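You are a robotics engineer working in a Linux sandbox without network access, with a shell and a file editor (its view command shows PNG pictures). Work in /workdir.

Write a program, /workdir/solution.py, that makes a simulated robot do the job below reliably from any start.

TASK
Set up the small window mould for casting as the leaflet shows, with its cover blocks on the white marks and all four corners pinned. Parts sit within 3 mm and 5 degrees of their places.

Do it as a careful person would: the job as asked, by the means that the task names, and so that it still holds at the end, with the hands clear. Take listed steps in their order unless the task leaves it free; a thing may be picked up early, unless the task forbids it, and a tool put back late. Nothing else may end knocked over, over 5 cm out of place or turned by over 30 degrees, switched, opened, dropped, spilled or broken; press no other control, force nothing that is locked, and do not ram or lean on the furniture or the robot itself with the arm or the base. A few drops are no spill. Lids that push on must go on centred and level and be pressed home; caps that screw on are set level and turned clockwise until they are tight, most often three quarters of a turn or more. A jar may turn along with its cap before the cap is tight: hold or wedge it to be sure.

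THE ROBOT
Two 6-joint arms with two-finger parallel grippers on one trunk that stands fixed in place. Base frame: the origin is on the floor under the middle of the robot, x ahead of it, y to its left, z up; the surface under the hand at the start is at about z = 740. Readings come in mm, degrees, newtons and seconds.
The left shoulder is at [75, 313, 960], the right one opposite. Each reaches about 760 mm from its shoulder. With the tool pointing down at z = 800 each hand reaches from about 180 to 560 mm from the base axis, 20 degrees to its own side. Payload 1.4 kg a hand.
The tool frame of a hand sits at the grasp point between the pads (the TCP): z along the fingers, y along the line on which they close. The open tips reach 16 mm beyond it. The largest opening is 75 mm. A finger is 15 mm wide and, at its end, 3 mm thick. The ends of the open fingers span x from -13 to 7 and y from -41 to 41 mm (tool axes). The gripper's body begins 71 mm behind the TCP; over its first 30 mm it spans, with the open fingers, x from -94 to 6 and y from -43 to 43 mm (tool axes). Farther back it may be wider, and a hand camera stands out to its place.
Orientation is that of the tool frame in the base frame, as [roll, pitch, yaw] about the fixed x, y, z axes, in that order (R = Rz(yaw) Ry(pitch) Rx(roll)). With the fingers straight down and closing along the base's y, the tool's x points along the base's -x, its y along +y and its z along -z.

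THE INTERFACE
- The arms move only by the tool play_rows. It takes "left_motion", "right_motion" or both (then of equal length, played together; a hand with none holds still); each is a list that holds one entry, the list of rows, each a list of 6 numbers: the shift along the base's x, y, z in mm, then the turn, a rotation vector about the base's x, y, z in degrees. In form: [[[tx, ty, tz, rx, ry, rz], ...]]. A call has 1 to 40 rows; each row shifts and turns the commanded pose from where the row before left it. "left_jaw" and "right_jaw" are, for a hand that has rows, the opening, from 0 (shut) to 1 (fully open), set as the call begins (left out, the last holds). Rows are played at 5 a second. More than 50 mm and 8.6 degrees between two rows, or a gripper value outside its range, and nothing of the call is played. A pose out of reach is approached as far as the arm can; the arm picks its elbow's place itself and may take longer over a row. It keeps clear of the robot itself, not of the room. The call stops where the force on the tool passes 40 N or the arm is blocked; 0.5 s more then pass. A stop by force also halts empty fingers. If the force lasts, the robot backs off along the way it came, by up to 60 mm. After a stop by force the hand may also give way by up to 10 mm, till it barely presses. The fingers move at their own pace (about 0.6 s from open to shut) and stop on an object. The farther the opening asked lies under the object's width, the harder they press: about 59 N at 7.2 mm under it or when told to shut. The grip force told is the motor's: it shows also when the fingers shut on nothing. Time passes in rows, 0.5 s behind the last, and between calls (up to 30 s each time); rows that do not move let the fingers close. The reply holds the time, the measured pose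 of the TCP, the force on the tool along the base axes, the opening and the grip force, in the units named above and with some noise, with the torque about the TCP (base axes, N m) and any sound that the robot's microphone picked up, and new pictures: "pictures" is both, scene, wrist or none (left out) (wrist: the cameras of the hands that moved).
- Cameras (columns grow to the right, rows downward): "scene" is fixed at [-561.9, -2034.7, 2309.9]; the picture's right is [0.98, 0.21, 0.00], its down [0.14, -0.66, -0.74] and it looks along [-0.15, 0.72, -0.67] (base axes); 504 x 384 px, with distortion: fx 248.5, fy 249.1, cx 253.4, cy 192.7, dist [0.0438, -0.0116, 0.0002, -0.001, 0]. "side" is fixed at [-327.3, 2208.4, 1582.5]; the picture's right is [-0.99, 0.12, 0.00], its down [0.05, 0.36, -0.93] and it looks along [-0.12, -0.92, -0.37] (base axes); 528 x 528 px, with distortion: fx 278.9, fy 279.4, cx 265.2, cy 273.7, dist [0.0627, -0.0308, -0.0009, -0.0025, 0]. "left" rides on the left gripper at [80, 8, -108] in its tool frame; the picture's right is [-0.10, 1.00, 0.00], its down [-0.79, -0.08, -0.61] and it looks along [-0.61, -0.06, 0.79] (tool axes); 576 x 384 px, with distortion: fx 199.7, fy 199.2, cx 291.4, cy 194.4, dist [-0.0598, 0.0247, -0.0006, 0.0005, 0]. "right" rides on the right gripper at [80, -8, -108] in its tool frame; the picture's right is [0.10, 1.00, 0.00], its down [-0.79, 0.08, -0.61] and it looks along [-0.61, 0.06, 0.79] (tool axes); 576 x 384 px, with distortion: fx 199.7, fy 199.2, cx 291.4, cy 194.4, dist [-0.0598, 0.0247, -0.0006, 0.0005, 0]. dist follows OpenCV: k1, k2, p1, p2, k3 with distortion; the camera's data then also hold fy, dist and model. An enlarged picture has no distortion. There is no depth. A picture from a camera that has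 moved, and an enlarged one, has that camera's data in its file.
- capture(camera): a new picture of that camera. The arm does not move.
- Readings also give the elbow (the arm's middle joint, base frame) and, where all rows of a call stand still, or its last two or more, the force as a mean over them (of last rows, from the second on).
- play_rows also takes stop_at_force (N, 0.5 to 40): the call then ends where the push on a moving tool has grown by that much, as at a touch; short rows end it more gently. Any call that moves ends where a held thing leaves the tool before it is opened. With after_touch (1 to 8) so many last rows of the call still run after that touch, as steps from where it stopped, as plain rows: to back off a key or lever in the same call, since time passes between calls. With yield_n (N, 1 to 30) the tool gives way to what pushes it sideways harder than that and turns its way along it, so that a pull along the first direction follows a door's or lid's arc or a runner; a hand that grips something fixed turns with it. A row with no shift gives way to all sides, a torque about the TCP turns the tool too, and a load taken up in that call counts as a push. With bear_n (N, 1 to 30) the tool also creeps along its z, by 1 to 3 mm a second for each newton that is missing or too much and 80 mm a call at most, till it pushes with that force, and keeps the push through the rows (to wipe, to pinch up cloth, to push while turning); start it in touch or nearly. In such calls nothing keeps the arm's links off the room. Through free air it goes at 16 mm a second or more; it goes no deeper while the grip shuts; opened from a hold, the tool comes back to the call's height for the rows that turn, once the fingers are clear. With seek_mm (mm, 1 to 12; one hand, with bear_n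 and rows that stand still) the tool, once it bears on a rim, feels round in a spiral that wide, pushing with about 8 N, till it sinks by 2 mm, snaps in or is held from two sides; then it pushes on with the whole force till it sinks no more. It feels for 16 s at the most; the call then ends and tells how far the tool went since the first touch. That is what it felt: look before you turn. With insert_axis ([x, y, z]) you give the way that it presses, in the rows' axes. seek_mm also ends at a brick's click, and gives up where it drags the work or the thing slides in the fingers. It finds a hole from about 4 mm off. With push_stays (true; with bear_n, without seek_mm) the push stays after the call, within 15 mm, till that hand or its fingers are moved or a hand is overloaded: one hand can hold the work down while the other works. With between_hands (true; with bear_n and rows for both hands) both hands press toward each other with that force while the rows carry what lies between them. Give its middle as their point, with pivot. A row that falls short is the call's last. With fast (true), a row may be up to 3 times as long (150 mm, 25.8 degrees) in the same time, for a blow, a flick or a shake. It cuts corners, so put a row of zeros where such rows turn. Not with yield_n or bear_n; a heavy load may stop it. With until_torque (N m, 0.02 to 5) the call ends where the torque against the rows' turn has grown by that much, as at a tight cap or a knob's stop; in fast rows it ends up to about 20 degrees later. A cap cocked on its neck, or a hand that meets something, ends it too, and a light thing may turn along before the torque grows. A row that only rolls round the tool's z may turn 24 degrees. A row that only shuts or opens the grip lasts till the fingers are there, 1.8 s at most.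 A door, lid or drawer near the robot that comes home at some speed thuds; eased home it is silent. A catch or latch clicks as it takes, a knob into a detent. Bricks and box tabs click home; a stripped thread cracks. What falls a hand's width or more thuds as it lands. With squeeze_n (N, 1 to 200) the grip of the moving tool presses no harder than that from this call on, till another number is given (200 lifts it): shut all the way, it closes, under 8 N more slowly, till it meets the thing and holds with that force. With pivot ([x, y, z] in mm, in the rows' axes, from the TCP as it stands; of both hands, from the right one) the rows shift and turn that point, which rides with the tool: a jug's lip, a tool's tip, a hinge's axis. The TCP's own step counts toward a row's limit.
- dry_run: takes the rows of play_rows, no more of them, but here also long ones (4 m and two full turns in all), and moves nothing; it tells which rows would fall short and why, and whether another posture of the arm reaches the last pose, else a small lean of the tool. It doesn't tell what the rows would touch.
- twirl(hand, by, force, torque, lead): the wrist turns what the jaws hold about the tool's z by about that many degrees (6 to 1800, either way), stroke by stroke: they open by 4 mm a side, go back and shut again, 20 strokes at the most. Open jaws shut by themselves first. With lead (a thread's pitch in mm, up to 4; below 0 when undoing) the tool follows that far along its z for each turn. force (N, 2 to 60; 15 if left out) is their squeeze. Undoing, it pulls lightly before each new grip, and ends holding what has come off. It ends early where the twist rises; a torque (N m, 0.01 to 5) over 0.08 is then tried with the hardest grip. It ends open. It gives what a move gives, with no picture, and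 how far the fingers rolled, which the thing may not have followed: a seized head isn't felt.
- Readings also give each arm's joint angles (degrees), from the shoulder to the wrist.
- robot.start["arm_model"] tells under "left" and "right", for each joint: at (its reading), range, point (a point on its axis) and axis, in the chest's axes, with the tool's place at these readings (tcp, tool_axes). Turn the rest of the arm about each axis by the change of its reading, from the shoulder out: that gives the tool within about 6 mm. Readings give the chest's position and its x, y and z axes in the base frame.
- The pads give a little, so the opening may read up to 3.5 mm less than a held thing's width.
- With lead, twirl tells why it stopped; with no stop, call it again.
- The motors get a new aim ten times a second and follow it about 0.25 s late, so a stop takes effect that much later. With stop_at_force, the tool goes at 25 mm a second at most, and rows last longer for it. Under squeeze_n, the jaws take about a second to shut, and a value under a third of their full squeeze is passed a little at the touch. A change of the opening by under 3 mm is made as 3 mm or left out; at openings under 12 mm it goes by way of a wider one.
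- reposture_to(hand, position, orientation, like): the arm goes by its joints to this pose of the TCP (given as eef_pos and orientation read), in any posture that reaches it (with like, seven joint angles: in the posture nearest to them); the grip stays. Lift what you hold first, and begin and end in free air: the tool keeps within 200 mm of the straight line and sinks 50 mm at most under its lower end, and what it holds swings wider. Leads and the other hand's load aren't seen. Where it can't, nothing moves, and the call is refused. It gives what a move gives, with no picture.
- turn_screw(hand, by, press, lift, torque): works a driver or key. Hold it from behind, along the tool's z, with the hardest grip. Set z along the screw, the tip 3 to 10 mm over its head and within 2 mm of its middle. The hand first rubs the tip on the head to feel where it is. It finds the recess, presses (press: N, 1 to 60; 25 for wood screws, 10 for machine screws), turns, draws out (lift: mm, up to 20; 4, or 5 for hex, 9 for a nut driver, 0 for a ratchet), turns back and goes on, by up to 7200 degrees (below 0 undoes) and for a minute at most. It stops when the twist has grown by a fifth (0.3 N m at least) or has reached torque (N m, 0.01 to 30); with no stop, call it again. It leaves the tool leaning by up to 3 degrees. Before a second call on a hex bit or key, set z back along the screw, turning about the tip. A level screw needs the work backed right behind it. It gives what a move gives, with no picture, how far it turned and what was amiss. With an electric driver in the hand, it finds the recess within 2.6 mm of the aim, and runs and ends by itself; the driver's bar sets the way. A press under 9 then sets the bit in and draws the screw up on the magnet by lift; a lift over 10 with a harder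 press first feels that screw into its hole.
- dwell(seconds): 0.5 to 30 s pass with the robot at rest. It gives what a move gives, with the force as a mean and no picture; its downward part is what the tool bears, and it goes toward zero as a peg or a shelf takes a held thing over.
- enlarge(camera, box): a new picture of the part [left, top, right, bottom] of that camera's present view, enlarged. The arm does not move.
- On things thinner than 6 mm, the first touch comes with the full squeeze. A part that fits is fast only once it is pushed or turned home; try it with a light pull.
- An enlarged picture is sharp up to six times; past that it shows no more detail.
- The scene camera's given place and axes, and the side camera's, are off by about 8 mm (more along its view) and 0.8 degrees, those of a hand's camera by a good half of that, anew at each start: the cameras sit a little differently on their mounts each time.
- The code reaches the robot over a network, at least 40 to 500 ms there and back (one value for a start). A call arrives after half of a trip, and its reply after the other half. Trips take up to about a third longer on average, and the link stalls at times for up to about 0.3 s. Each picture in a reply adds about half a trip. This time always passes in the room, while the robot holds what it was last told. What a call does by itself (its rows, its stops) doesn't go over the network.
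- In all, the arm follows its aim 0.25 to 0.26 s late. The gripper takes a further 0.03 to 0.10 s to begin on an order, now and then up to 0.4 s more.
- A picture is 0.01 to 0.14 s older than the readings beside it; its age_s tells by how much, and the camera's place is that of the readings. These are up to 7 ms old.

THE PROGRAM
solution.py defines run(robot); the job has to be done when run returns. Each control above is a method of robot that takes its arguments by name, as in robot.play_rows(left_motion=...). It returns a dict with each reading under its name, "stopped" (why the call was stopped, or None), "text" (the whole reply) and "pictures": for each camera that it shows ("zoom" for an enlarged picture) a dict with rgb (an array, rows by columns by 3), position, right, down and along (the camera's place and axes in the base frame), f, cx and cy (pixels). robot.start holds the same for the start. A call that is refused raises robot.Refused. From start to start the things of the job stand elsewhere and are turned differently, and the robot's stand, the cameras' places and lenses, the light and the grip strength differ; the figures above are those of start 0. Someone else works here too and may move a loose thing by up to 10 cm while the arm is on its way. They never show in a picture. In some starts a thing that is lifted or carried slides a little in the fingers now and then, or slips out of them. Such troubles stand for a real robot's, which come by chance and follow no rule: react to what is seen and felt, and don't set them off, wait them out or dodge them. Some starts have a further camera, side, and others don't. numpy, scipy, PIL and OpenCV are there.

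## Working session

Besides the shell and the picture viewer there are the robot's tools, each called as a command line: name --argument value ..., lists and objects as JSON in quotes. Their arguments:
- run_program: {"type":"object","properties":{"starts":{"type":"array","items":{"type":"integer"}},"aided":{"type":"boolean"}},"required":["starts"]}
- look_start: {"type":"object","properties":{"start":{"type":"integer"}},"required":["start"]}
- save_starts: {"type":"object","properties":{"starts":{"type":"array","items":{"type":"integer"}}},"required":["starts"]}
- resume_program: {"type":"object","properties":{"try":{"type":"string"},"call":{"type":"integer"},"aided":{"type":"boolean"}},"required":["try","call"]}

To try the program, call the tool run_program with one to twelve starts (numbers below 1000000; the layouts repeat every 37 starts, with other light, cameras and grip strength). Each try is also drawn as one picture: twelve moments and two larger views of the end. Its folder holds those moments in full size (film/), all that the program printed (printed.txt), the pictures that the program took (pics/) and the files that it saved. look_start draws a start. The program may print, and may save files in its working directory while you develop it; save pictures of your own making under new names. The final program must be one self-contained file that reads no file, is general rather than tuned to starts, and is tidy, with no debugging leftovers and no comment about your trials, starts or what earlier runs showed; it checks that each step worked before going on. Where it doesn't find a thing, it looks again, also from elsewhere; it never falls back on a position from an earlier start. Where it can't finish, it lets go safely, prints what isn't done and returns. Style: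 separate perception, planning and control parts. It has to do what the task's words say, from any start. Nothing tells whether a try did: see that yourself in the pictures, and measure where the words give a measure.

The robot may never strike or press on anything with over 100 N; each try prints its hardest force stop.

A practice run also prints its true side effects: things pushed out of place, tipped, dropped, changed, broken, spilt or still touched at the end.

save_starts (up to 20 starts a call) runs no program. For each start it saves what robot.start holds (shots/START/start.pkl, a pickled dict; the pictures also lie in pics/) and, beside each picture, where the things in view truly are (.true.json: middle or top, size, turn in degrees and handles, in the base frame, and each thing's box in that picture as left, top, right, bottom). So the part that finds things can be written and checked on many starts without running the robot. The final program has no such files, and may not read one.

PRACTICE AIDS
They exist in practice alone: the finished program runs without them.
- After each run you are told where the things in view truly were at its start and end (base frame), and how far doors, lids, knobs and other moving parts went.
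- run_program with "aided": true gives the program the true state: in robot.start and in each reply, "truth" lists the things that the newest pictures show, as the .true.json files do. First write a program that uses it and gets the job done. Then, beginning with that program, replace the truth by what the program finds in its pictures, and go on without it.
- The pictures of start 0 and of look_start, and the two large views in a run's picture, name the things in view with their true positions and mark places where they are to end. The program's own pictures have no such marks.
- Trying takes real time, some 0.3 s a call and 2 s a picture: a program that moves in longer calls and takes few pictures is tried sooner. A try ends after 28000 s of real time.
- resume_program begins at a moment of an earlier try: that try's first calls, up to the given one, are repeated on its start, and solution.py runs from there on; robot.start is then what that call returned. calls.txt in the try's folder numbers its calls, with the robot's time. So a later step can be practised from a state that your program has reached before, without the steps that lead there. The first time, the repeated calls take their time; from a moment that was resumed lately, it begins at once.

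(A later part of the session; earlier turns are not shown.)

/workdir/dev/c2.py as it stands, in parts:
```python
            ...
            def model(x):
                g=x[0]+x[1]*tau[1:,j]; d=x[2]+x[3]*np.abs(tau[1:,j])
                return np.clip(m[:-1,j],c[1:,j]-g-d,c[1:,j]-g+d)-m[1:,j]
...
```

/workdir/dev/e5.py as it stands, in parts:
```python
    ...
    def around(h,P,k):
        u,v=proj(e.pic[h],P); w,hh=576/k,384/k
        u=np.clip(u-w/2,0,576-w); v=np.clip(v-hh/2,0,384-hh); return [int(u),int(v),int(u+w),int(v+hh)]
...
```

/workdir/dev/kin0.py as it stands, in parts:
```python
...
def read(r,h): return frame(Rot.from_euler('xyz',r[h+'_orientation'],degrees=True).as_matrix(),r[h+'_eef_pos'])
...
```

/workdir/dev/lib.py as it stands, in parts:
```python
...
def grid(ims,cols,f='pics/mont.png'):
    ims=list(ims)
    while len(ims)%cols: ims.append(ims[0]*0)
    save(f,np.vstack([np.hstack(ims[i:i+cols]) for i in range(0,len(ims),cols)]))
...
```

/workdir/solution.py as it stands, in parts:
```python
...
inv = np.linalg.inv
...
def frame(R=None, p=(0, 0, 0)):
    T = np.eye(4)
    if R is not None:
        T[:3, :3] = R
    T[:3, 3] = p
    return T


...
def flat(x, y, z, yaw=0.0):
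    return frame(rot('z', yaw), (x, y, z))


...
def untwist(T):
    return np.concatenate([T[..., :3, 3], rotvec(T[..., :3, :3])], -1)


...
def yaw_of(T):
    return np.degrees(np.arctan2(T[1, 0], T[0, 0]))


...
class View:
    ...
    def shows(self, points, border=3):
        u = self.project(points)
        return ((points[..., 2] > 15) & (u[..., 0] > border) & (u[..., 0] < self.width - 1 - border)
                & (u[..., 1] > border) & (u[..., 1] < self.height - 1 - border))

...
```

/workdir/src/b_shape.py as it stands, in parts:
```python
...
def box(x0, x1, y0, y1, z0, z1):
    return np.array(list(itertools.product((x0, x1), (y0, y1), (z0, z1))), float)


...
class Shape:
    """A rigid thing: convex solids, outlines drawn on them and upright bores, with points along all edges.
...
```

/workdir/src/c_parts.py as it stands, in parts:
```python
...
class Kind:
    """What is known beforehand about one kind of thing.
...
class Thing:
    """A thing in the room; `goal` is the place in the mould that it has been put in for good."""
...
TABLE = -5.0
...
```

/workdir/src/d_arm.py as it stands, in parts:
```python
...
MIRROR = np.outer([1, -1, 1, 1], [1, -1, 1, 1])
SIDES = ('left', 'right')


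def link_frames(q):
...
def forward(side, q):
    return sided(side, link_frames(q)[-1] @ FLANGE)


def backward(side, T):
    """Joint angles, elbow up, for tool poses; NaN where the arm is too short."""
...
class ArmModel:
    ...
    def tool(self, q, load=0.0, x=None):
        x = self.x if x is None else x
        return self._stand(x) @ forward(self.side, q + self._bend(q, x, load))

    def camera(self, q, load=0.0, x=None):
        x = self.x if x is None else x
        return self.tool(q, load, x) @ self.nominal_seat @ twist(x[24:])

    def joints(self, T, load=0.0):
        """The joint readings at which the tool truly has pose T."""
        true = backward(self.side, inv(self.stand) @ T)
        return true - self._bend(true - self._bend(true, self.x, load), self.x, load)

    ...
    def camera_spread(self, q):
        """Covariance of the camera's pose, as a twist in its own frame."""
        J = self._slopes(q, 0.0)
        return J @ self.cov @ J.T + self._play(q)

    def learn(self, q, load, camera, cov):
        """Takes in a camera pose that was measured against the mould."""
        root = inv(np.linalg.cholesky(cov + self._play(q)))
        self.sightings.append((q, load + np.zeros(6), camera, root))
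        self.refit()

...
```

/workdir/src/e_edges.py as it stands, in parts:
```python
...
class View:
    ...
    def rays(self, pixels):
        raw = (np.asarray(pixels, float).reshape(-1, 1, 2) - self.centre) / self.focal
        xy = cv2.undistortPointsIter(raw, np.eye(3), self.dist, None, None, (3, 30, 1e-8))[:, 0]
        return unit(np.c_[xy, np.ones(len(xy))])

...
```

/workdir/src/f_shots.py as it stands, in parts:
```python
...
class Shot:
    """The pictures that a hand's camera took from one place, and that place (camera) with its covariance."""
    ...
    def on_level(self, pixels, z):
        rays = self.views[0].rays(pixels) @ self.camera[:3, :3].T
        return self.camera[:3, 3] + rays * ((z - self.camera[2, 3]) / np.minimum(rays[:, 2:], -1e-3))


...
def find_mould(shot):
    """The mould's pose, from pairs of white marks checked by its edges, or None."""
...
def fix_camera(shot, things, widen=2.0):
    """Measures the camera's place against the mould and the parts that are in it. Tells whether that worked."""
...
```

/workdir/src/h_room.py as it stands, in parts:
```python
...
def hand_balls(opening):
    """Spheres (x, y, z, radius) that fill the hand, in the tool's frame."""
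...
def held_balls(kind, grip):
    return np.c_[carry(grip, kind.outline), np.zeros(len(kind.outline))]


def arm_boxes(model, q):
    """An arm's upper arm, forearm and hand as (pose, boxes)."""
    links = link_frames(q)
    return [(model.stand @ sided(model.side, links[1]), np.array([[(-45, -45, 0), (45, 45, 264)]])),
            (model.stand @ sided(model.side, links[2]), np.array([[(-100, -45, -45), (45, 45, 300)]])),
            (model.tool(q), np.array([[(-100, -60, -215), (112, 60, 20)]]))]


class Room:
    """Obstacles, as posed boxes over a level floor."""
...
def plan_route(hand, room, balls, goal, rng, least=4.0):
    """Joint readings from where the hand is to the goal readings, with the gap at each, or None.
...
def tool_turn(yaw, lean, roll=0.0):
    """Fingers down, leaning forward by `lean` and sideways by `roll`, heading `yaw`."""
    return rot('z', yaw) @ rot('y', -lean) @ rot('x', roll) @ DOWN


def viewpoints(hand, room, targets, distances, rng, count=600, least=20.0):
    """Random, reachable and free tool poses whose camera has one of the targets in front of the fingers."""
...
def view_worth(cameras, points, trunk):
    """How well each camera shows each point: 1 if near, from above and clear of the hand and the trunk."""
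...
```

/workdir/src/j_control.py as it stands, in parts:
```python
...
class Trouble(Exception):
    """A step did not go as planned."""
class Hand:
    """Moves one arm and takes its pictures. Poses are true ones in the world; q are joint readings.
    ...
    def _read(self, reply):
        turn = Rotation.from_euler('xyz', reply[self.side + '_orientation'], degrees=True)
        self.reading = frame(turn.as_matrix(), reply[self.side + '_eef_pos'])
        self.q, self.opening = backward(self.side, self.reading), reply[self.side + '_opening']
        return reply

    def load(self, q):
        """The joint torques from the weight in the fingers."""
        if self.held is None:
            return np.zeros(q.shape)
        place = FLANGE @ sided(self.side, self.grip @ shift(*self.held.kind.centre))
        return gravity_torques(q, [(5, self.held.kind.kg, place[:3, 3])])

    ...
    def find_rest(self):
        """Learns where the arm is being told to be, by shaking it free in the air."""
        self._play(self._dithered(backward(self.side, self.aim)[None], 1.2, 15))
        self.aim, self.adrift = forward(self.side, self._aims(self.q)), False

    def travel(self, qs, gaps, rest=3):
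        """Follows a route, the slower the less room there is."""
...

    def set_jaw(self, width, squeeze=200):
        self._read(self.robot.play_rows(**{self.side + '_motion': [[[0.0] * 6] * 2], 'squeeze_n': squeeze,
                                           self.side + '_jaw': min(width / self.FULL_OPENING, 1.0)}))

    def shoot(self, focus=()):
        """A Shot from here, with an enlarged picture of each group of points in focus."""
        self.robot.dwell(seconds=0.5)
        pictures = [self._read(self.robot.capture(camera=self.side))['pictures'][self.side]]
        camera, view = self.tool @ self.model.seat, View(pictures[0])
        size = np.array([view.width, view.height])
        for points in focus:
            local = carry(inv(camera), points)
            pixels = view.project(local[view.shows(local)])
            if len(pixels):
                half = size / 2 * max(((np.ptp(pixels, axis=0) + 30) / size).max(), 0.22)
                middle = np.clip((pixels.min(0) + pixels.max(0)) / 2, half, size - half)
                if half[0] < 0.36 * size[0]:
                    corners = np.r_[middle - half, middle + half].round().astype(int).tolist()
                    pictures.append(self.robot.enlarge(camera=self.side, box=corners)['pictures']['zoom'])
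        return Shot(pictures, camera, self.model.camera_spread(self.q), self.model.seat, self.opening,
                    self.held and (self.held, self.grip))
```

```bash
cd /workdir; export OMP_NUM_THREADS=1
sed -i '/self.robot.dwell(seconds=0.5)/d' src/j_control.py
cat > src/k_scout.py <<'E'

# ============================================================================ the job: getting about and looking

class Scout:
    """Keeps the picture of the room, moves the hands through it and looks around."""

    ABOVE_ALL = 75.0

    def __init__(self, robot):
        self.hands = [Hand(robot, side) for side in SIDES]
        self.rng = np.random.default_rng(0)
        self.trunk, self.mould = Thing(TRUNK, np.eye(4)), None
        self.things, self.floor = [self.trunk], self.ABOVE_ALL
        self.set_world(flat(400, 50, 745))

    def set_world(self, origin):
        for hand in self.hands:
            hand.model.robot_place = inv(origin) @ hand.model.robot_place
        self.trunk.pose = inv(origin) @ self.trunk.pose

    def other(self, hand):
        return self.hands[hand is self.hands[0]]

    def room(self, hand, skip=(), extra=()):
        """What the hand has to keep clear of, with the other arm parked."""
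        other = self.other(hand)
        boxes = [(t.pose, t.kind.boxes) for t in self.things if t is not hand.held and t not in skip]
        return Room(boxes + list(extra) + arm_boxes(other.model, PARKED), self.floor)

    def go(self, hand, goal, rest=3):
        """Takes the hand, with what it holds, to the goal's joint readings."""
        if np.abs(goal - hand.q).max() > 0.3:
            balls = hand_balls(hand.opening)
            if hand.held:
                balls = np.vstack([balls, held_balls(hand.held.kind, hand.grip)])
            route = plan_route(hand, self.room(hand), balls, goal, self.rng)
            if route is None:
                raise Trouble(f'the {hand.side} hand finds no free way')
            hand.travel(*route, rest=rest)

    def park(self, hand):
        if np.abs(hand.q - PARKED).max() > 6:
            hand.nudge = np.eye(4)
            self.go(hand, PARKED)

    def take_turn(self, hand):
        """Makes way for this hand."""
        self.park(self.other(hand))
        hand.nudge = np.eye(4)

    def look(self, hand, focus=()):
        """A Shot; if it shows the mould, the camera's place is measured on it and the arm's model learns."""
        hand.nudge = np.eye(4)
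        shot = hand.shoot(focus)
        shot.fixed = self.mould is not None and fix_camera(shot, self.things)
        if shot.fixed:
            hand.model.learn(hand.q, hand.load(hand.q), shot.camera, shot.cov)
        return shot

    def start_up(self):
        for hand in self.hands:
            hand.find_rest()
            hand.set_jaw(4)
        for hand in self.hands:
            self.take_turn(hand)
            self.meet_mould(hand)
            self.calibrate(hand)

    def meet_mould(self, hand):
        """Finds the mould with a camera whose place is still known only roughly."""
        middle = np.array([(x, y, 0.0) for x in (-60, 0, 60) for y in (-80, 0, 80)])
        room = self.room(hand)
        for attempt in range(8):
            poses = viewpoints(hand, room, middle * (1 + attempt / 3), (330, 420), self.rng, 60 + 500 // (1 + attempt) ** 2, 60)
            worth = view_worth(poses @ hand.model.seat, middle * 1.8, self.trunk).sum(1)
            self.go(hand, hand.joints(poses[np.argmax(worth + 3 * -poses[:, 2, 2])]))
            shot = hand.shoot()
            pose = find_mould(shot)
            if pose is not None:
                if self.mould is None:
                    self.set_world(flat(*pose[:2, 3], 0, yaw_of(pose)))
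                    self.mould = Thing(MOULD, np.eye(4))
                    self.things.append(self.mould)
                return hand.model.learn(hand.q, 0.0, inv(pose) @ shot.camera, np.diag([0.5, 0.5, 0.5, 0.15, 0.15, 0.15]) ** 2)
        raise Trouble('the mould is nowhere to be seen')

    def calibrate(self, hand, views=9):
        """Looks at the mould from the postures about which the arm's model is the least sure."""
        features = np.array([(x, y, 0.0) for x in (-110, 0, 110) for y in (-130, 0, 130)])
        for _ in range(2 * views):
            done = len(hand.model.sightings)
            if done >= views:
                return
            poses = viewpoints(hand, self.room(hand), features, (200, 380), self.rng, 500, 50 if done < 4 else 25)
            poses = poses[np.argsort(-view_worth(poses @ hand.model.seat, features, self.trunk).sum(1).clip(0, 4.5), kind='stable')[:25]]
            qs = hand.joints(poses)
            doubt = np.array([np.sqrt(np.diag(hand.model.camera_spread(q)) @ (1, 1, 1, 9, 9, 9)) for q in qs])
            self.go(hand, qs[np.argmin(np.abs(doubt - 14))])
            self.look(hand)
        if len(hand.model.sightings) < 5:
            raise Trouble(f'the {hand.side} camera does not make out the mould')

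    def best_view(self, hand, cells, wanted, distances=(260, 400)):
        """(worth, pose) of the viewpoint that shows the most of the wanted cells."""
        targets = cells[self.rng.choice(len(cells), 200, p=wanted / wanted.sum())]
        poses = viewpoints(hand, self.room(hand), targets, distances, self.rng, 400)
        if not len(poses):
            return 0.0, None
        worth = view_worth(poses @ hand.model.seat, cells, self.trunk) @ wanted
        worth = worth / (1 + np.abs(hand.joints(poses) - hand.q).max(1) / 400)
        return worth.max(), poses[np.argmax(worth)]

    def sweep(self, hand, cells, wanted, views, enough=3.0):
        """Shots that cover the wanted cells of the table; what they show is struck off."""
        self.take_turn(hand)
        for _ in range(views):
            worth, pose = self.best_view(hand, cells, wanted)
            if worth < enough:
                return
            self.go(hand, hand.joints(pose))
            shot = self.look(hand)
            wanted *= 1 - 0.8 * view_worth(shot.camera[None], cells, self.trunk)[0] * shot.shows(cells, self.things)
            yield shot
E
python - <<'E'
import sys; sys.path.insert(0,'dev')
from lib import *
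T=frame(tool_turn(-40,0),(250,-470,1000)); print(backward('right',T))
for q in ([-50,15,100,65,90,0],[-55,5,105,70,90,0],[-60,0,110,65,90,0]): print(forward('right',np.array(q,float))[:3].round(2))
E
cat > dev/mk.py <<'E'
# builds solution.py = src (+ dev add-ons given as arguments)
import sys,glob
src=''.join(open(f).read() for f in sorted(glob.glob('src/*.py')))
for f in sys.argv[1:]: src+='\n'+open(f).read()
compile(src,'solution.py','exec'); open('solution.py','w').write(src); print('built',src.count('\n'),'lines')
E
cat > dev/hooks.py <<'E'
import pickle,contextlib,time,traceback
np.set_printoptions(precision=2,suppress=True,linewidth=170)
DATA=[]; TRUTH=[]
def pack(p): return {k:(cv2.imencode('.png',v)[1] if k=='rgb' else v) for k,v in p.items()}
class Spy:
    def __init__(s,r): s.r=r; s.start=r.start; s.Refused=r.Refused; s.n=0; s.t=0; s.pics=[]; s.truth=r.start.get('truth')
    def __getattr__(s,name):
        def call(**k):
            out=getattr(s.r,name)(**k); s.n+=1; s.t=out.get('t',s.t)
            if out.get('stopped'): print('STOP',s.n,out['text'][:400])
            if name=='capture': s.pics=[]; s.truth=out.get('truth'); TRUTH.append((s.n,s.truth))
            s.pics+=list((out.get('pictures') or {}).values()); s.last=out
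            return out
        return call
_shoot=Hand.shoot
def shoot(self,focus=()):
    shot=_shoot(self,focus); shot.n=self.robot.n
    shot.rec=dict(n=self.robot.n,side=self.side,q=self.q,opening=self.opening,pics=[pack(p) for p in self.robot.pics],truth=self.robot.truth,camera0=shot.camera,cov0=shot.cov,seat=self.model.seat,
                  held=self.held and (self.held.kind.name,self.grip),things=[(t.kind.name,t.pose,t.goal is not None) for t in JOB[0].things])
    DATA.append(shot.rec); return shot
Hand.shoot=shoot
JOB=[None]
_init=Scout.__init__
def init(self,robot): JOB[0]=self; _init(self,robot)
Scout.__init__=init
_look=Scout.look
def look(self,hand,focus=()):
    shot=_look(self,hand,focus); shot.rec.update(camera=shot.camera,cov=shot.cov,fixed=shot.fixed)
    if shot.fixed: print(f'  look {shot.n} {hand.side} fixed',untwist(inv(shot.rec['camera0'])@shot.camera),'sig0',np.sqrt(np.diag(shot.rec['cov0'])).round(1),'sig',np.sqrt(np.diag(shot.cov)))
    else: print(f'  look {shot.n} {hand.side} free')
    return shot
Scout.look=look
_run=globals().get('run')
def run(robot):
    t0=time.process_time(); spy=Spy(robot)
    with open('log.txt','w',buffering=1) as f, contextlib.redirect_stdout(f):
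        try: (globals().get('experiment') or _run)(spy)
        except Exception: traceback.print_exc(file=f)
        finally:
            J=JOB[0]; print('calls',spy.n,'t',spy.t,'cpu',round(time.process_time()-t0))
            pickle.dump(dict(shots=DATA,models={h.side:h.model.__dict__ for h in J.hands},things=[(t.kind.name,t.pose,t.goal is not None) for t in J.things]),open('data.pkl','wb'))
    print(''.join(open('log.txt').readlines()[-2:]))
E
cat > dev/x1.py <<'E'
def experiment(robot):
    J=Scout(robot); J.start_up()
    cells=np.array([(x,y,TABLE) for x in range(-200,381,30) for y in range(-630,631,30)],float)
    for hand in J.hands[::-1]:
        s=1 if hand.side=='left' else -1
        wanted=(s*cells[:,1]>-40)*~((np.abs(cells[:,0])<150)&(np.abs(cells[:,1])<185))*1.0
        for shot in J.sweep(hand,cells,wanted,8): print('left over',wanted.sum().round(1),hand.tool[:3,3])
E
python - <<'E'
s=open('/workdir/src/d_arm.py').read()
s=s.replace("SIDES = ('left', 'right')\n","SIDES = ('left', 'right')\nPARKED = np.array([-55, 5, 105, 70, 90, 0.0])\n")
open('/workdir/src/d_arm.py','w').write(s)
E
python dev/mk.py dev/hooks.py dev/x1.py
```

```text
[-41.55   5.94  93.79  80.27  90.    -1.55]
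[[  -0.64    0.77    0.    247.52]
 [   0.77    0.64   -0.   -523.48]
 [  -0.      0.     -1.    925.54]]
[[  -0.57    0.82    0.    203.25]
 [   0.82    0.57   -0.   -504.59]
 [  -0.      0.     -1.    955.28]]
[[  -0.5     0.87    0.04  183.93]
 [   0.86    0.5    -0.08 -514.65]
 [  -0.09    0.     -1.    953.37]]
built 1193 lines
```

run_program --starts '[0,8]' --aided true

```text
start 0: the program ran to its end; ended at 22 s after 7 calls; force stops 0; side effects: none; picture: runs/021_start0/film.png
truly, at the start (base frame, mm): cover block middle [469.0, -389.0, 748.0], turned -109.0 degrees; cover block middle [468.0, -134.0, 748.0], turned 119.0 degrees; cover block middle [503.0, -193.0, 748.0], turned 153.0 degrees; cover block middle [374.0, -412.0, 748.0], turned 154.0 degrees; short grille bar middle [259.0, -112.0, 762.0], turned 9.0 degrees; short grille bar middle [265.0, -150.0, 762.0], turned 9.0 degrees; short grille bar middle [271.0, -187.0, 762.0], turned 9.0 degrees; short grille bar middle [277.0, -225.0, 762.0], turned 9.0 degrees; ribbed rod middle [282.0, -262.0, 759.0], turned 9.0 degrees; ribbed rod middle [288.0, -300.0, 759.0], turned 9.0 degrees; core frame middle [613.0, 76.0, 749.0], turned -91.0 degrees; long mould wall middle [363.0, 503.0, 765.0], turned -4.0 degrees; long mould wall middle [369.0, 589.0, 765.0], turned 180.0 degrees; short mould wall middle [326.0, 393.0, 767.0], turned 6.0 degrees; short mould wall middle [320.0, 448.0, 767.0], turned 0.0 degrees; corner pin middle [405.0, 652.0, 749.0], turned -30.0 degrees
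truly, at the end (base frame, mm): cover block middle [469.0, -389.0, 748.0], turned -109.0 degrees; cover block middle [468.0, -134.0, 748.0], turned 119.0 degrees; cover block middle [503.0, -193.0, 748.0], turned 153.0 degrees; cover block middle [374.0, -412.0, 748.0], turned 154.0 degrees; short grille bar middle [259.0, -112.0, 762.0], turned 9.0 degrees; short grille bar middle [265.0, -150.0, 762.0], turned 9.0 degrees; short grille bar middle [271.0, -187.0, 762.0], turned 9.0 degrees; short grille bar middle [277.0, -225.0, 762.0], turned 9.0 degrees; ribbed rod middle [282.0, -262.0, 759.0], turned 9.0 degrees; ribbed rod middle [288.0, -300.0, 759.0], turned 9.0 degrees; core frame middle [613.0, 76.0, 749.0], turned -91.0 degrees; long mould wall middle [363.0, 503.0, 765.0], turned -4.0 degrees; long mould wall middle [369.0, 589.0, 765.0], turned 180.0 degrees; short mould wall middle [326.0, 393.0, 767.0], turned 6.0 degrees; short mould wall middle [320.0, 448.0, 767.0], turned 0.0 degrees; corner pin middle [563.0, 276.0, 749.0], turned 94.0 degrees
KeyError: 'left_orientation'
calls 7 t 21.3 cpu 0

start 8: the program ran to its end; ended at 20 s after 7 calls; force stops 0; side effects: none; picture: runs/021_start8/film.png
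truly, at the start (base frame, mm): cover block middle [593.0, -398.0, 748.0], turned -172.0 degrees; cover block middle [520.0, -456.0, 748.0], turned 4.0 degrees; cover block middle [344.0, -470.0, 748.0], turned -160.0 degrees; short grille bar middle [382.0, -217.0, 762.0], turned 1.0 degrees; short grille bar middle [383.0, -255.0, 762.0], turned 1.0 degrees; short grille bar middle [384.0, -293.0, 762.0], turned 1.0 degrees; short grille bar middle [384.0, -331.0, 762.0], turned 1.0 degrees; ribbed rod middle [385.0, -369.0, 759.0], turned 1.0 degrees; ribbed rod middle [386.0, -407.0, 759.0], turned 1.0 degrees; core frame middle [641.0, -25.0, 749.0], turned 79.0 degrees; long mould wall middle [427.0, 354.0, 765.0], turned -4.0 degrees; long mould wall middle [384.0, 417.0, 765.0], turned 1.0 degrees; short mould wall middle [365.0, 232.0, 767.0], turned -2.0 degrees; short mould wall middle [364.0, 286.0, 767.0], turned 2.0 degrees; corner pin middle [578.0, 185.0, 749.0], turned -82.0 degrees; corner pin middle [634.0, 356.0, 749.0], turned -172.0 degrees
truly, at the end (base frame, mm): cover block middle [593.0, -398.0, 748.0], turned -172.0 degrees; cover block middle [520.0, -456.0, 748.0], turned 4.0 degrees; cover block middle [556.0, -318.0, 748.0], turned 106.0 degrees; cover block middle [344.0, -470.0, 748.0], turned -160.0 degrees; short grille bar middle [382.0, -217.0, 762.0], turned 1.0 degrees; short grille bar middle [383.0, -255.0, 762.0], turned 1.0 degrees; short grille bar middle [384.0, -293.0, 762.0], turned 1.0 degrees; short grille bar middle [384.0, -331.0, 762.0], turned 1.0 degrees; ribbed rod middle [385.0, -369.0, 759.0], turned 1.0 degrees; ribbed rod middle [386.0, -407.0, 759.0], turned 1.0 degrees; core frame middle [641.0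, -25.0, 749.0], turned 79.0 degrees; long mould wall middle [427.0, 354.0, 765.0], turned -4.0 degrees; long mould wall middle [384.0, 417.0, 765.0], turned 1.0 degrees; short mould wall middle [365.0, 232.0, 767.0], turned -2.0 degrees; short mould wall middle [364.0, 286.0, 767.0], turned 2.0 degrees; corner pin middle [578.0, 185.0, 749.0], turned -82.0 degrees
KeyError: 'left_orientation'
calls 7 t 20.1 cpu 0
```

```bash
cd /workdir; export OMP_NUM_THREADS=1
python - <<'E'
s=open('src/j_control.py').read()
s=s.replace("""        pictures = [self._read(self.robot.capture(camera=self.side))['pictures'][self.side]]
""","""        pictures = [self._stand_still(pictures='wrist')['pictures'][self.side]]
""")
s=s.replace("""    def set_jaw(self, width, squeeze=200):
        self._read(self.robot.play_rows(**{self.side + '_motion': [[[0.0] * 6] * 2], 'squeeze_n': squeeze,
                                           self.side + '_jaw': min(width / self.FULL_OPENING, 1.0)}))
""","""    def _stand_still(self, **options):
        return self._read(self.robot.play_rows(**{self.side + '_motion': [[[0.0] * 6] * 2]}, **options))

    def set_jaw(self, width, squeeze=200):
        self._stand_still(squeeze_n=squeeze, **{self.side + '_jaw': min(width / self.FULL_OPENING, 1.0)})
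""")
open('src/j_control.py','w').write(s)
s=open('dev/hooks.py').read()
s=s.replace("if name=='capture':","if k.get('pictures'):")
open('dev/hooks.py','w').write(s)
E
python dev/mk.py dev/hooks.py dev/x1.py
```

```text
built 1195 lines
```

run_program --starts '[0]' --aided true

```text
start 0: the program ran to its end; ended at 255 s after 77 calls; force stops 0; side effects: none; picture: runs/022_start0/film.png
truly, at the start (base frame, mm): cover block middle [469.0, -389.0, 748.0], turned -109.0 degrees; cover block middle [468.0, -134.0, 748.0], turned 119.0 degrees; cover block middle [503.0, -193.0, 748.0], turned 153.0 degrees; cover block middle [374.0, -412.0, 748.0], turned 154.0 degrees; short grille bar middle [259.0, -112.0, 762.0], turned 9.0 degrees; short grille bar middle [265.0, -150.0, 762.0], turned 9.0 degrees; short grille bar middle [271.0, -187.0, 762.0], turned 9.0 degrees; short grille bar middle [277.0, -225.0, 762.0], turned 9.0 degrees; ribbed rod middle [282.0, -262.0, 759.0], turned 9.0 degrees; ribbed rod middle [288.0, -300.0, 759.0], turned 9.0 degrees; core frame middle [613.0, 76.0, 749.0], turned -91.0 degrees; long mould wall middle [363.0, 503.0, 765.0], turned -4.0 degrees; long mould wall middle [369.0, 589.0, 765.0], turned 180.0 degrees; short mould wall middle [326.0, 393.0, 767.0], turned 6.0 degrees; short mould wall middle [320.0, 448.0, 767.0], turned 0.0 degrees; corner pin middle [405.0, 652.0, 749.0], turned -30.0 degrees
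truly, at the end (base frame, mm): cover block middle [469.0, -389.0, 748.0], turned -109.0 degrees; cover block middle [374.0, -412.0, 748.0], turned 154.0 degrees; short grille bar middle [259.0, -112.0, 762.0], turned 9.0 degrees; short grille bar middle [265.0, -150.0, 762.0], turned 9.0 degrees; short grille bar middle [271.0, -187.0, 762.0], turned 9.0 degrees; short grille bar middle [277.0, -225.0, 762.0], turned 9.0 degrees; ribbed rod middle [282.0, -262.0, 759.0], turned 9.0 degrees; ribbed rod middle [288.0, -300.0, 759.0], turned 9.0 degrees; core frame middle [613.0, 76.0, 749.0], turned -91.0 degrees; long mould wall middle [363.0, 503.0, 765.0], turned -4.0 degrees; long mould wall middle [369.0, 589.0, 765.0], turned 180.0 degrees; short mould wall middle [326.0, 393.0, 767.0], turned 6.0 degrees; short mould wall middle [320.0, 448.0, 767.0], turned 0.0 degrees; corner pin middle [405.0, 652.0, 749.0], turned -30.0 degrees; corner pin middle [651.0, 529.0, 749.0], turned 87.0 degrees; pin block middle [540.0, 415.0, 757.0], turned -90.0 degrees
left over 39.2 [126.4  479.55 172.71]
calls 77 t 255.2 cpu 20
```

```bash
cd /workdir; export OMP_NUM_THREADS=1; cat runs/022_start0/log.txt | cut -c1-170
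cat >> dev/lib.py <<'E'
def loaddata(f):
    D=pickle.load(open(f+'/data.pkl','rb'))
    for d in D['shots']:
        for p in d['pics']: p['rgb']=cv2.imdecode(p['rgb'],1)
    return D
E
cat > dev/v1.py <<'E'
import sys; sys.path.insert(0,'dev')
from lib import *
D=loaddata(sys.argv[1]); S=D['shots'][int(sys.argv[2]):int(sys.argv[3])]
ims=[]
for d in S:
    im=d['pics'][0]['rgb'][:290].copy(); cv2.putText(im,str(d['n']),(5,280),0,.8,(255,255,0),2); ims.append(cv2.resize(im,None,fx=.62,fy=.62,interpolation=cv2.INTER_AREA))
grid(ims,5)
E
python dev/v1.py runs/022_start0 0 40
```

```text
  look 11 left fixed [ 13.76 -19.1   -7.25  -2.33  -1.84  -1.7 ] sig0 [7.4 9.2 5.8 1.1 0.9 0.9] sig [0.26 0.35 0.25 0.07 0.05 0.04]
  look 13 left fixed [-0.81 -3.38 -5.81  0.08  0.71  0.54] sig0 [3.9 3.9 4.4 0.7 0.6 0.6] sig [0.29 0.37 0.2  0.09 0.05 0.03]
  look 15 left fixed [ 0.29  2.78  4.82  0.29 -0.8  -0.33] sig0 [2.3 3.  2.5 0.6 0.7 0.4] sig [0.8  0.9  0.49 0.14 0.11 0.07]
  look 17 left fixed [ 0.28  1.15 -1.58  0.4   0.48  0.33] sig0 [1.1 1.4 1.2 0.5 0.3 0.4] sig [0.57 0.6  0.72 0.08 0.12 0.07]
  look 19 left fixed [ 0.76  2.54  1.23 -0.21 -0.22 -0.19] sig0 [0.9 1.3 1.  0.2 0.3 0.2] sig [0.42 0.42 0.18 0.09 0.07 0.05]
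  look 21 left fixed [-0.74 -0.36  1.06  0.05 -0.08 -0.25] sig0 [1.4 0.8 0.8 0.3 0.2 0.3] sig [0.44 0.3  0.17 0.07 0.07 0.05]
  look 23 left fixed [ 2.38 -2.27  0.27 -0.24 -0.03  0.06] sig0 [0.9 0.9 1.1 0.2 0.3 0.2] sig [0.43 0.44 0.43 0.07 0.09 0.06]
  look 25 left fixed [ 0.67 -0.48 -0.49  0.02 -0.13  0.22] sig0 [0.9 0.7 0.8 0.3 0.2 0.3] sig [0.24 0.31 0.16 0.06 0.04 0.04]
  look 30 right fixed [25.91  3.99  1.25  0.02 -0.55 -0.29] sig0 [10.6  6.6  5.1  0.9  0.9  0.9] sig [0.3  0.38 0.25 0.09 0.05 0.04]
  look 32 right fixed [-23.29   1.27  13.54  -1.63   1.01   1.17] sig0 [8.  2.7 4.  0.7 0.4 0.6] sig [0.53 0.67 0.3  0.1  0.08 0.08]
  look 34 right fixed [ 2.95  0.22  0.54 -0.66  0.43  0.04] sig0 [2.6 1.2 2.6 0.4 0.5 0.4] sig [0.39 0.34 0.22 0.07 0.07 0.06]
  look 36 right fixed [-0.24  0.92 -0.42  0.4   0.35  0.2 ] sig0 [1.3 1.7 1.5 0.3 0.3 0.3] sig [0.55 0.57 0.37 0.11 0.08 0.06]
  look 38 right fixed [-0.18 -0.94  1.77 -0.05  0.5   0.06] sig0 [1.2 1.2 1.3 0.3 0.4 0.3] sig [0.52 0.59 0.31 0.11 0.08 0.07]
  look 40 right fixed [ 0.07 -1.04 -0.43 -0.26 -0.08  0.08] sig0 [0.9 0.9 1.  0.2 0.2 0.2] sig [0.59 0.69 0.4  0.11 0.07 0.08]
  look 42 right fixed [ 1.2  -0.09 -0.72 -0.07 -0.31  0.11] sig0 [1.  0.8 1.  0.3 0.2 0.3] sig [0.45 0.46 0.38 0.07 0.07 0.06]
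  look 44 right fixed [ 0.48 -0.93  2.45 -0.35  0.25  0.01] sig0 [0.8 0.9 0.8 0.2 0.2 0.2] sig [0.79 1.07 0.57 0.15 0.13 0.09]
  look 46 right free
left over 248.1 [  41.15 -263.99  161.21]
  look 48 right free
left over 159.7 [  99.09 -547.85  182.63]
  look 50 right fixed [ 0.46  1.21  0.53  0.18 -0.   -0.12] sig0 [0.7 0.8 0.7 0.2 0.2 0.2] sig [0.98 1.14 0.65 0.17 0.14 0.1 ]
left over 124.8 [  57.83 -239.71  216.27]
  look 52 right fixed [ 1.63  1.75 -0.56  0.15 -0.06 -0.1 ] sig0 [0.9 1.4 1.2 0.2 0.2 0.2] sig [0.79 0.91 1.13 0.11 0.11 0.09]
left over 95.8 [ 210.83 -431.6   212.77]
  look 54 right fixed [ 0.34 -1.16 -1.54  0.   -0.13  0.31] sig0 [0.7 1.  0.8 0.3 0.2 0.2] sig [0.74 1.12 1.26 0.17 0.13 0.1 ]
left over 71.2 [-110.92 -408.59  167.53]
  look 56 right fixed [-0.08 -1.65  0.05 -0.01  0.06  0.13] sig0 [0.6 0.9 0.8 0.2 0.2 0.2] sig [0.42 0.68 0.38 0.12 0.09 0.07]
left over 47.5 [101.54 -70.97 167.6 ]
  look 58 right free
left over 34.9 [ 169.24 -447.73  158.55]
  look 60 right free
left over 27.8 [191.03 -93.77 192.75]
  look 63 left free
left over 258.5 [  9.57 370.45 184.6 ]
  look 65 left fixed [-0.57 -1.52 -1.53  0.02  0.16 -0.32] sig0 [0.7 1.2 1.3 0.3 0.3 0.2] sig [0.76 0.87 0.98 0.07 0.12 0.1 ]
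left over 184.8 [102.23 413.03 192.21]
  look 67 left fixed [-1.15 -0.72  0.89  0.15 -0.07 -0.11] sig0 [0.8 0.5 0.6 0.2 0.2 0.2] sig [0.84 0.54 0.61 0.14 0.2  0.14]
left over 132.8 [191.19 189.82 125.  ]
  look 69 left free
left over 104.0 [271.27 308.51 174.68]
  look 71 left free
left over 83.5 [-95.68 522.82 167.19]
  look 73 left fixed [-0.62 -0.45  1.39 -0.01  0.06 -0.16] sig0 [0.6 0.5 0.6 0.2 0.2 0.2] sig [0.41 0.55 0.53 0.1  0.09 0.07]
left over 67.0 [ 21.54 196.54 130.68]
  look 75 left free
left over 52.6 [227.72 112.2  180.21]
  look 77 left free
left over 39.2 [126.4  479.55 172.71]
calls 77 t 255.2 cpu 20
```

View /workdir/pics/mont.png

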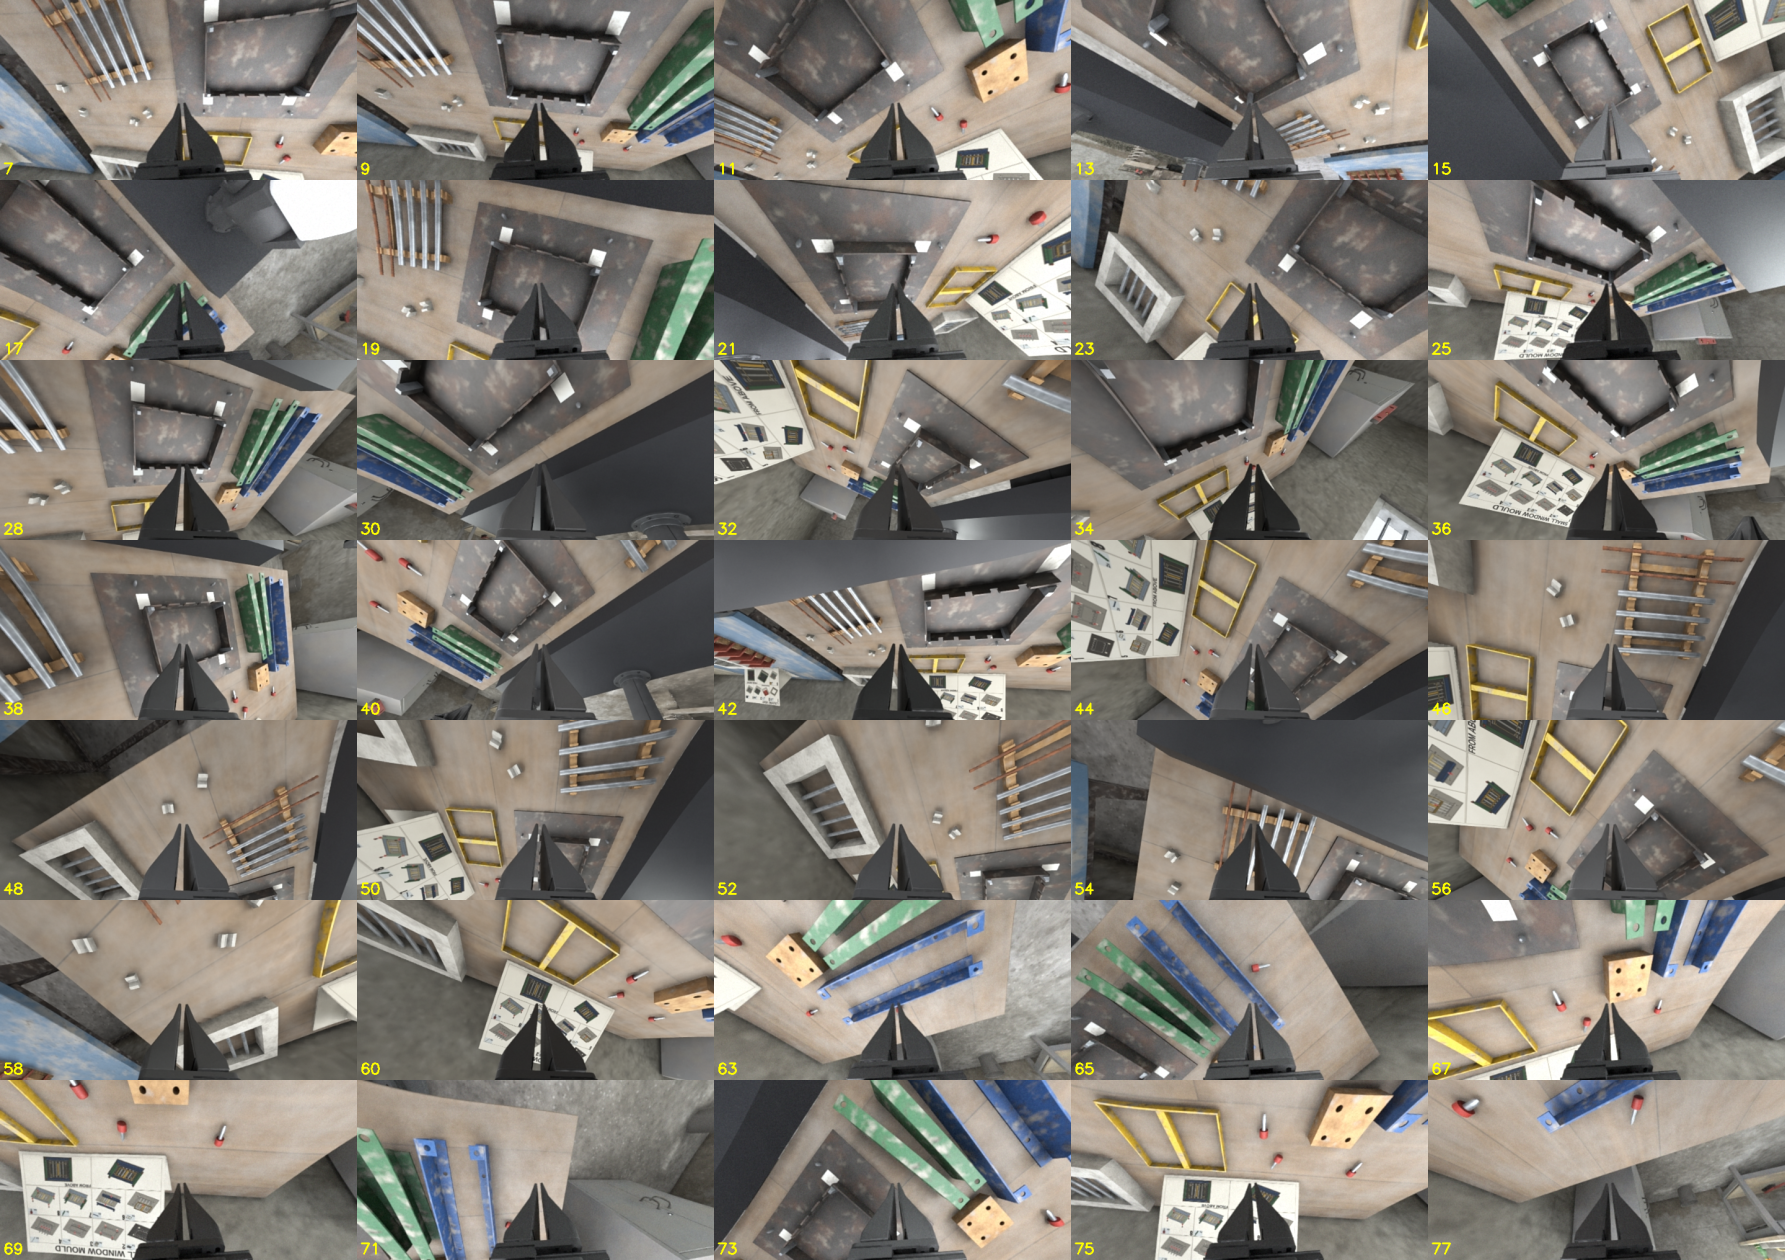

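```bash
cd /workdir; export OMP_NUM_THREADS=1
cat >> dev/lib.py <<'E'
def reshot(d,camera=None):
    return Shot(d['pics'],d.get('camera',d['camera0']) if camera is None else camera,d.get('cov',d['cov0']),d['seat'],d['opening'])
def triangulate(rays):
    A=sum(np.eye(3)-np.outer(d,d) for o,d in rays); b=sum((np.eye(3)-np.outer(d,d))@o for o,d in rays); return np.linalg.solve(A,b)
E
cat > dev/g5.py <<'E'
import sys; sys.path.insert(0,'dev')
from lib import *
S={d['n']:reshot(d) for d in loaddata('runs/022_start0')['shots']}
print(S[69].on_level([(32,116),(427,129)],-5))
ray=lambda n,u:(S[n].camera[:3,3],S[n].camera[:3,:3]@S[n].views[0].rays([u])[0])
print(triangulate([ray(36,(55,221)),ray(60,(197,239)),ray(25,(95,266))]))
print(S[52].on_level([(79,72),(165,10),(285,160),(228,228)],45))
E
python dev/g5.py
```

```text
[[ 406.9  -175.23   -5.  ]
 [ 395.81  518.6    -5.  ]]
[ 341.73 -150.54  234.66]
[[ 528.81 -615.01   45.  ]
 [ 341.31 -607.79   45.  ]
 [ 278.56 -387.33   45.  ]
 [ 465.63 -274.8    45.  ]]
```

```bash
cd /workdir; export OMP_NUM_THREADS=1
cat > dev/g5.py <<'E'
import sys; sys.path.insert(0,'dev')
from lib import *
S={d['n']:reshot(d) for d in loaddata('runs/022_start0')['shots']}
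grid([S[n].views[0].rgb for n in (36,25,60,69)],2)
E
python dev/g5.py
```

```text
(no output)
```

View /workdir/pics/mont.png

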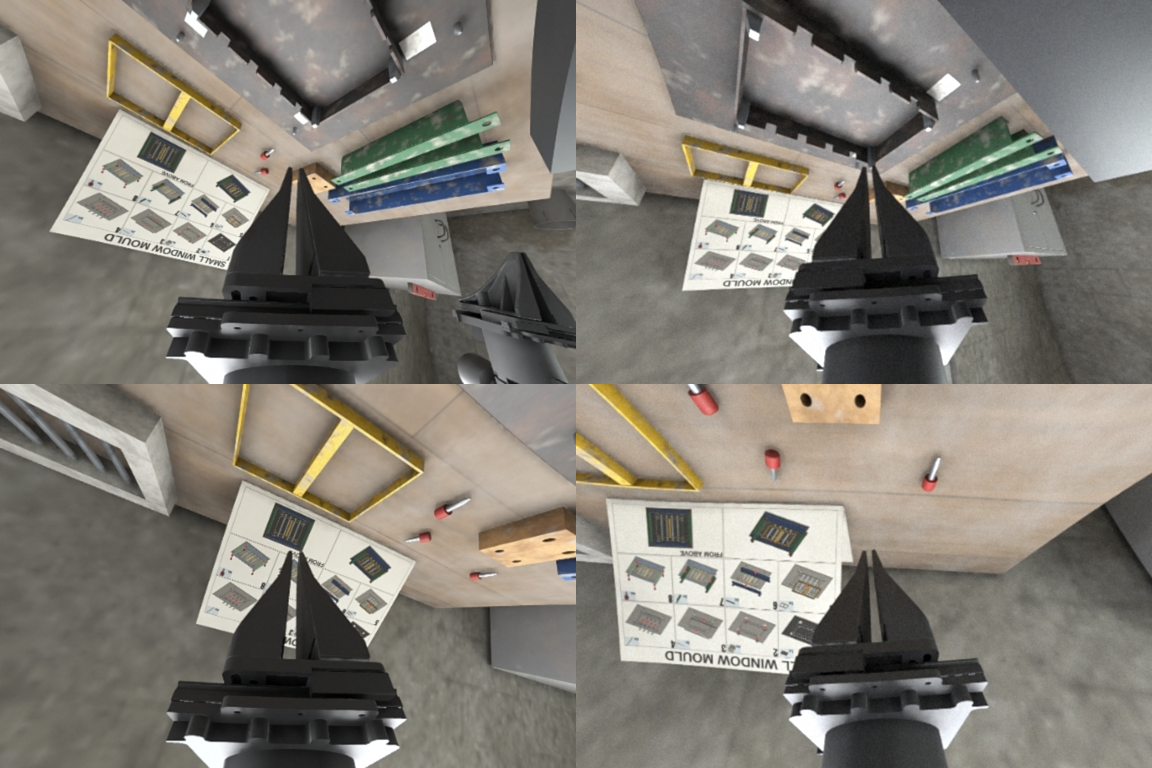

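```bash
cd /workdir; export OMP_NUM_THREADS=1
cat > dev/g5.py <<'E'
import sys; sys.path.insert(0,'dev')
from lib import *
S={d['n']:reshot(d) for d in loaddata('runs/022_start0')['shots']}
ray=lambda n,u:(S[n].camera[:3,3],S[n].camera[:3,:3]@S[n].views[0].rays([u])[0])
print('top',triangulate([ray(36,(50,231)),ray(60,(196,240)),ray(25,(107,291)),ray(69,(44,277))]))
print('bottom',triangulate([ray(36,(121,110)),ray(60,(242,97)),ray(25,(129,181)),ray(69,(31,115))]))
print('bottom2',triangulate([ray(60,(415,178)),ray(69,(266,121))]))
E
python dev/g5.py
```

```text
top [ 546.71 -162.51  261.03]
bottom [ 397.78 -163.4     1.12]
bottom2 [390.5  254.36   0.15]
```

```bash
cd /workdir; export OMP_NUM_THREADS=1
cat >> src/c_parts.py <<'E'
BENCH_BACK = Kind('back of the bench', Shape([box(388, 700, -700, 700, TABLE, 270), box(335, 388, -620, -280, TABLE, 46)], spacing=50))
E
python - <<'E'
s=open('src/k_scout.py').read()
s=s.replace("self.things.append(self.mould)","self.things += [self.mould, Thing(BENCH_BACK, np.eye(4))]")
open('src/k_scout.py','w').write(s)
E
python dev/mk.py dev/hooks.py dev/x1.py
```

```text
built 1196 lines
```

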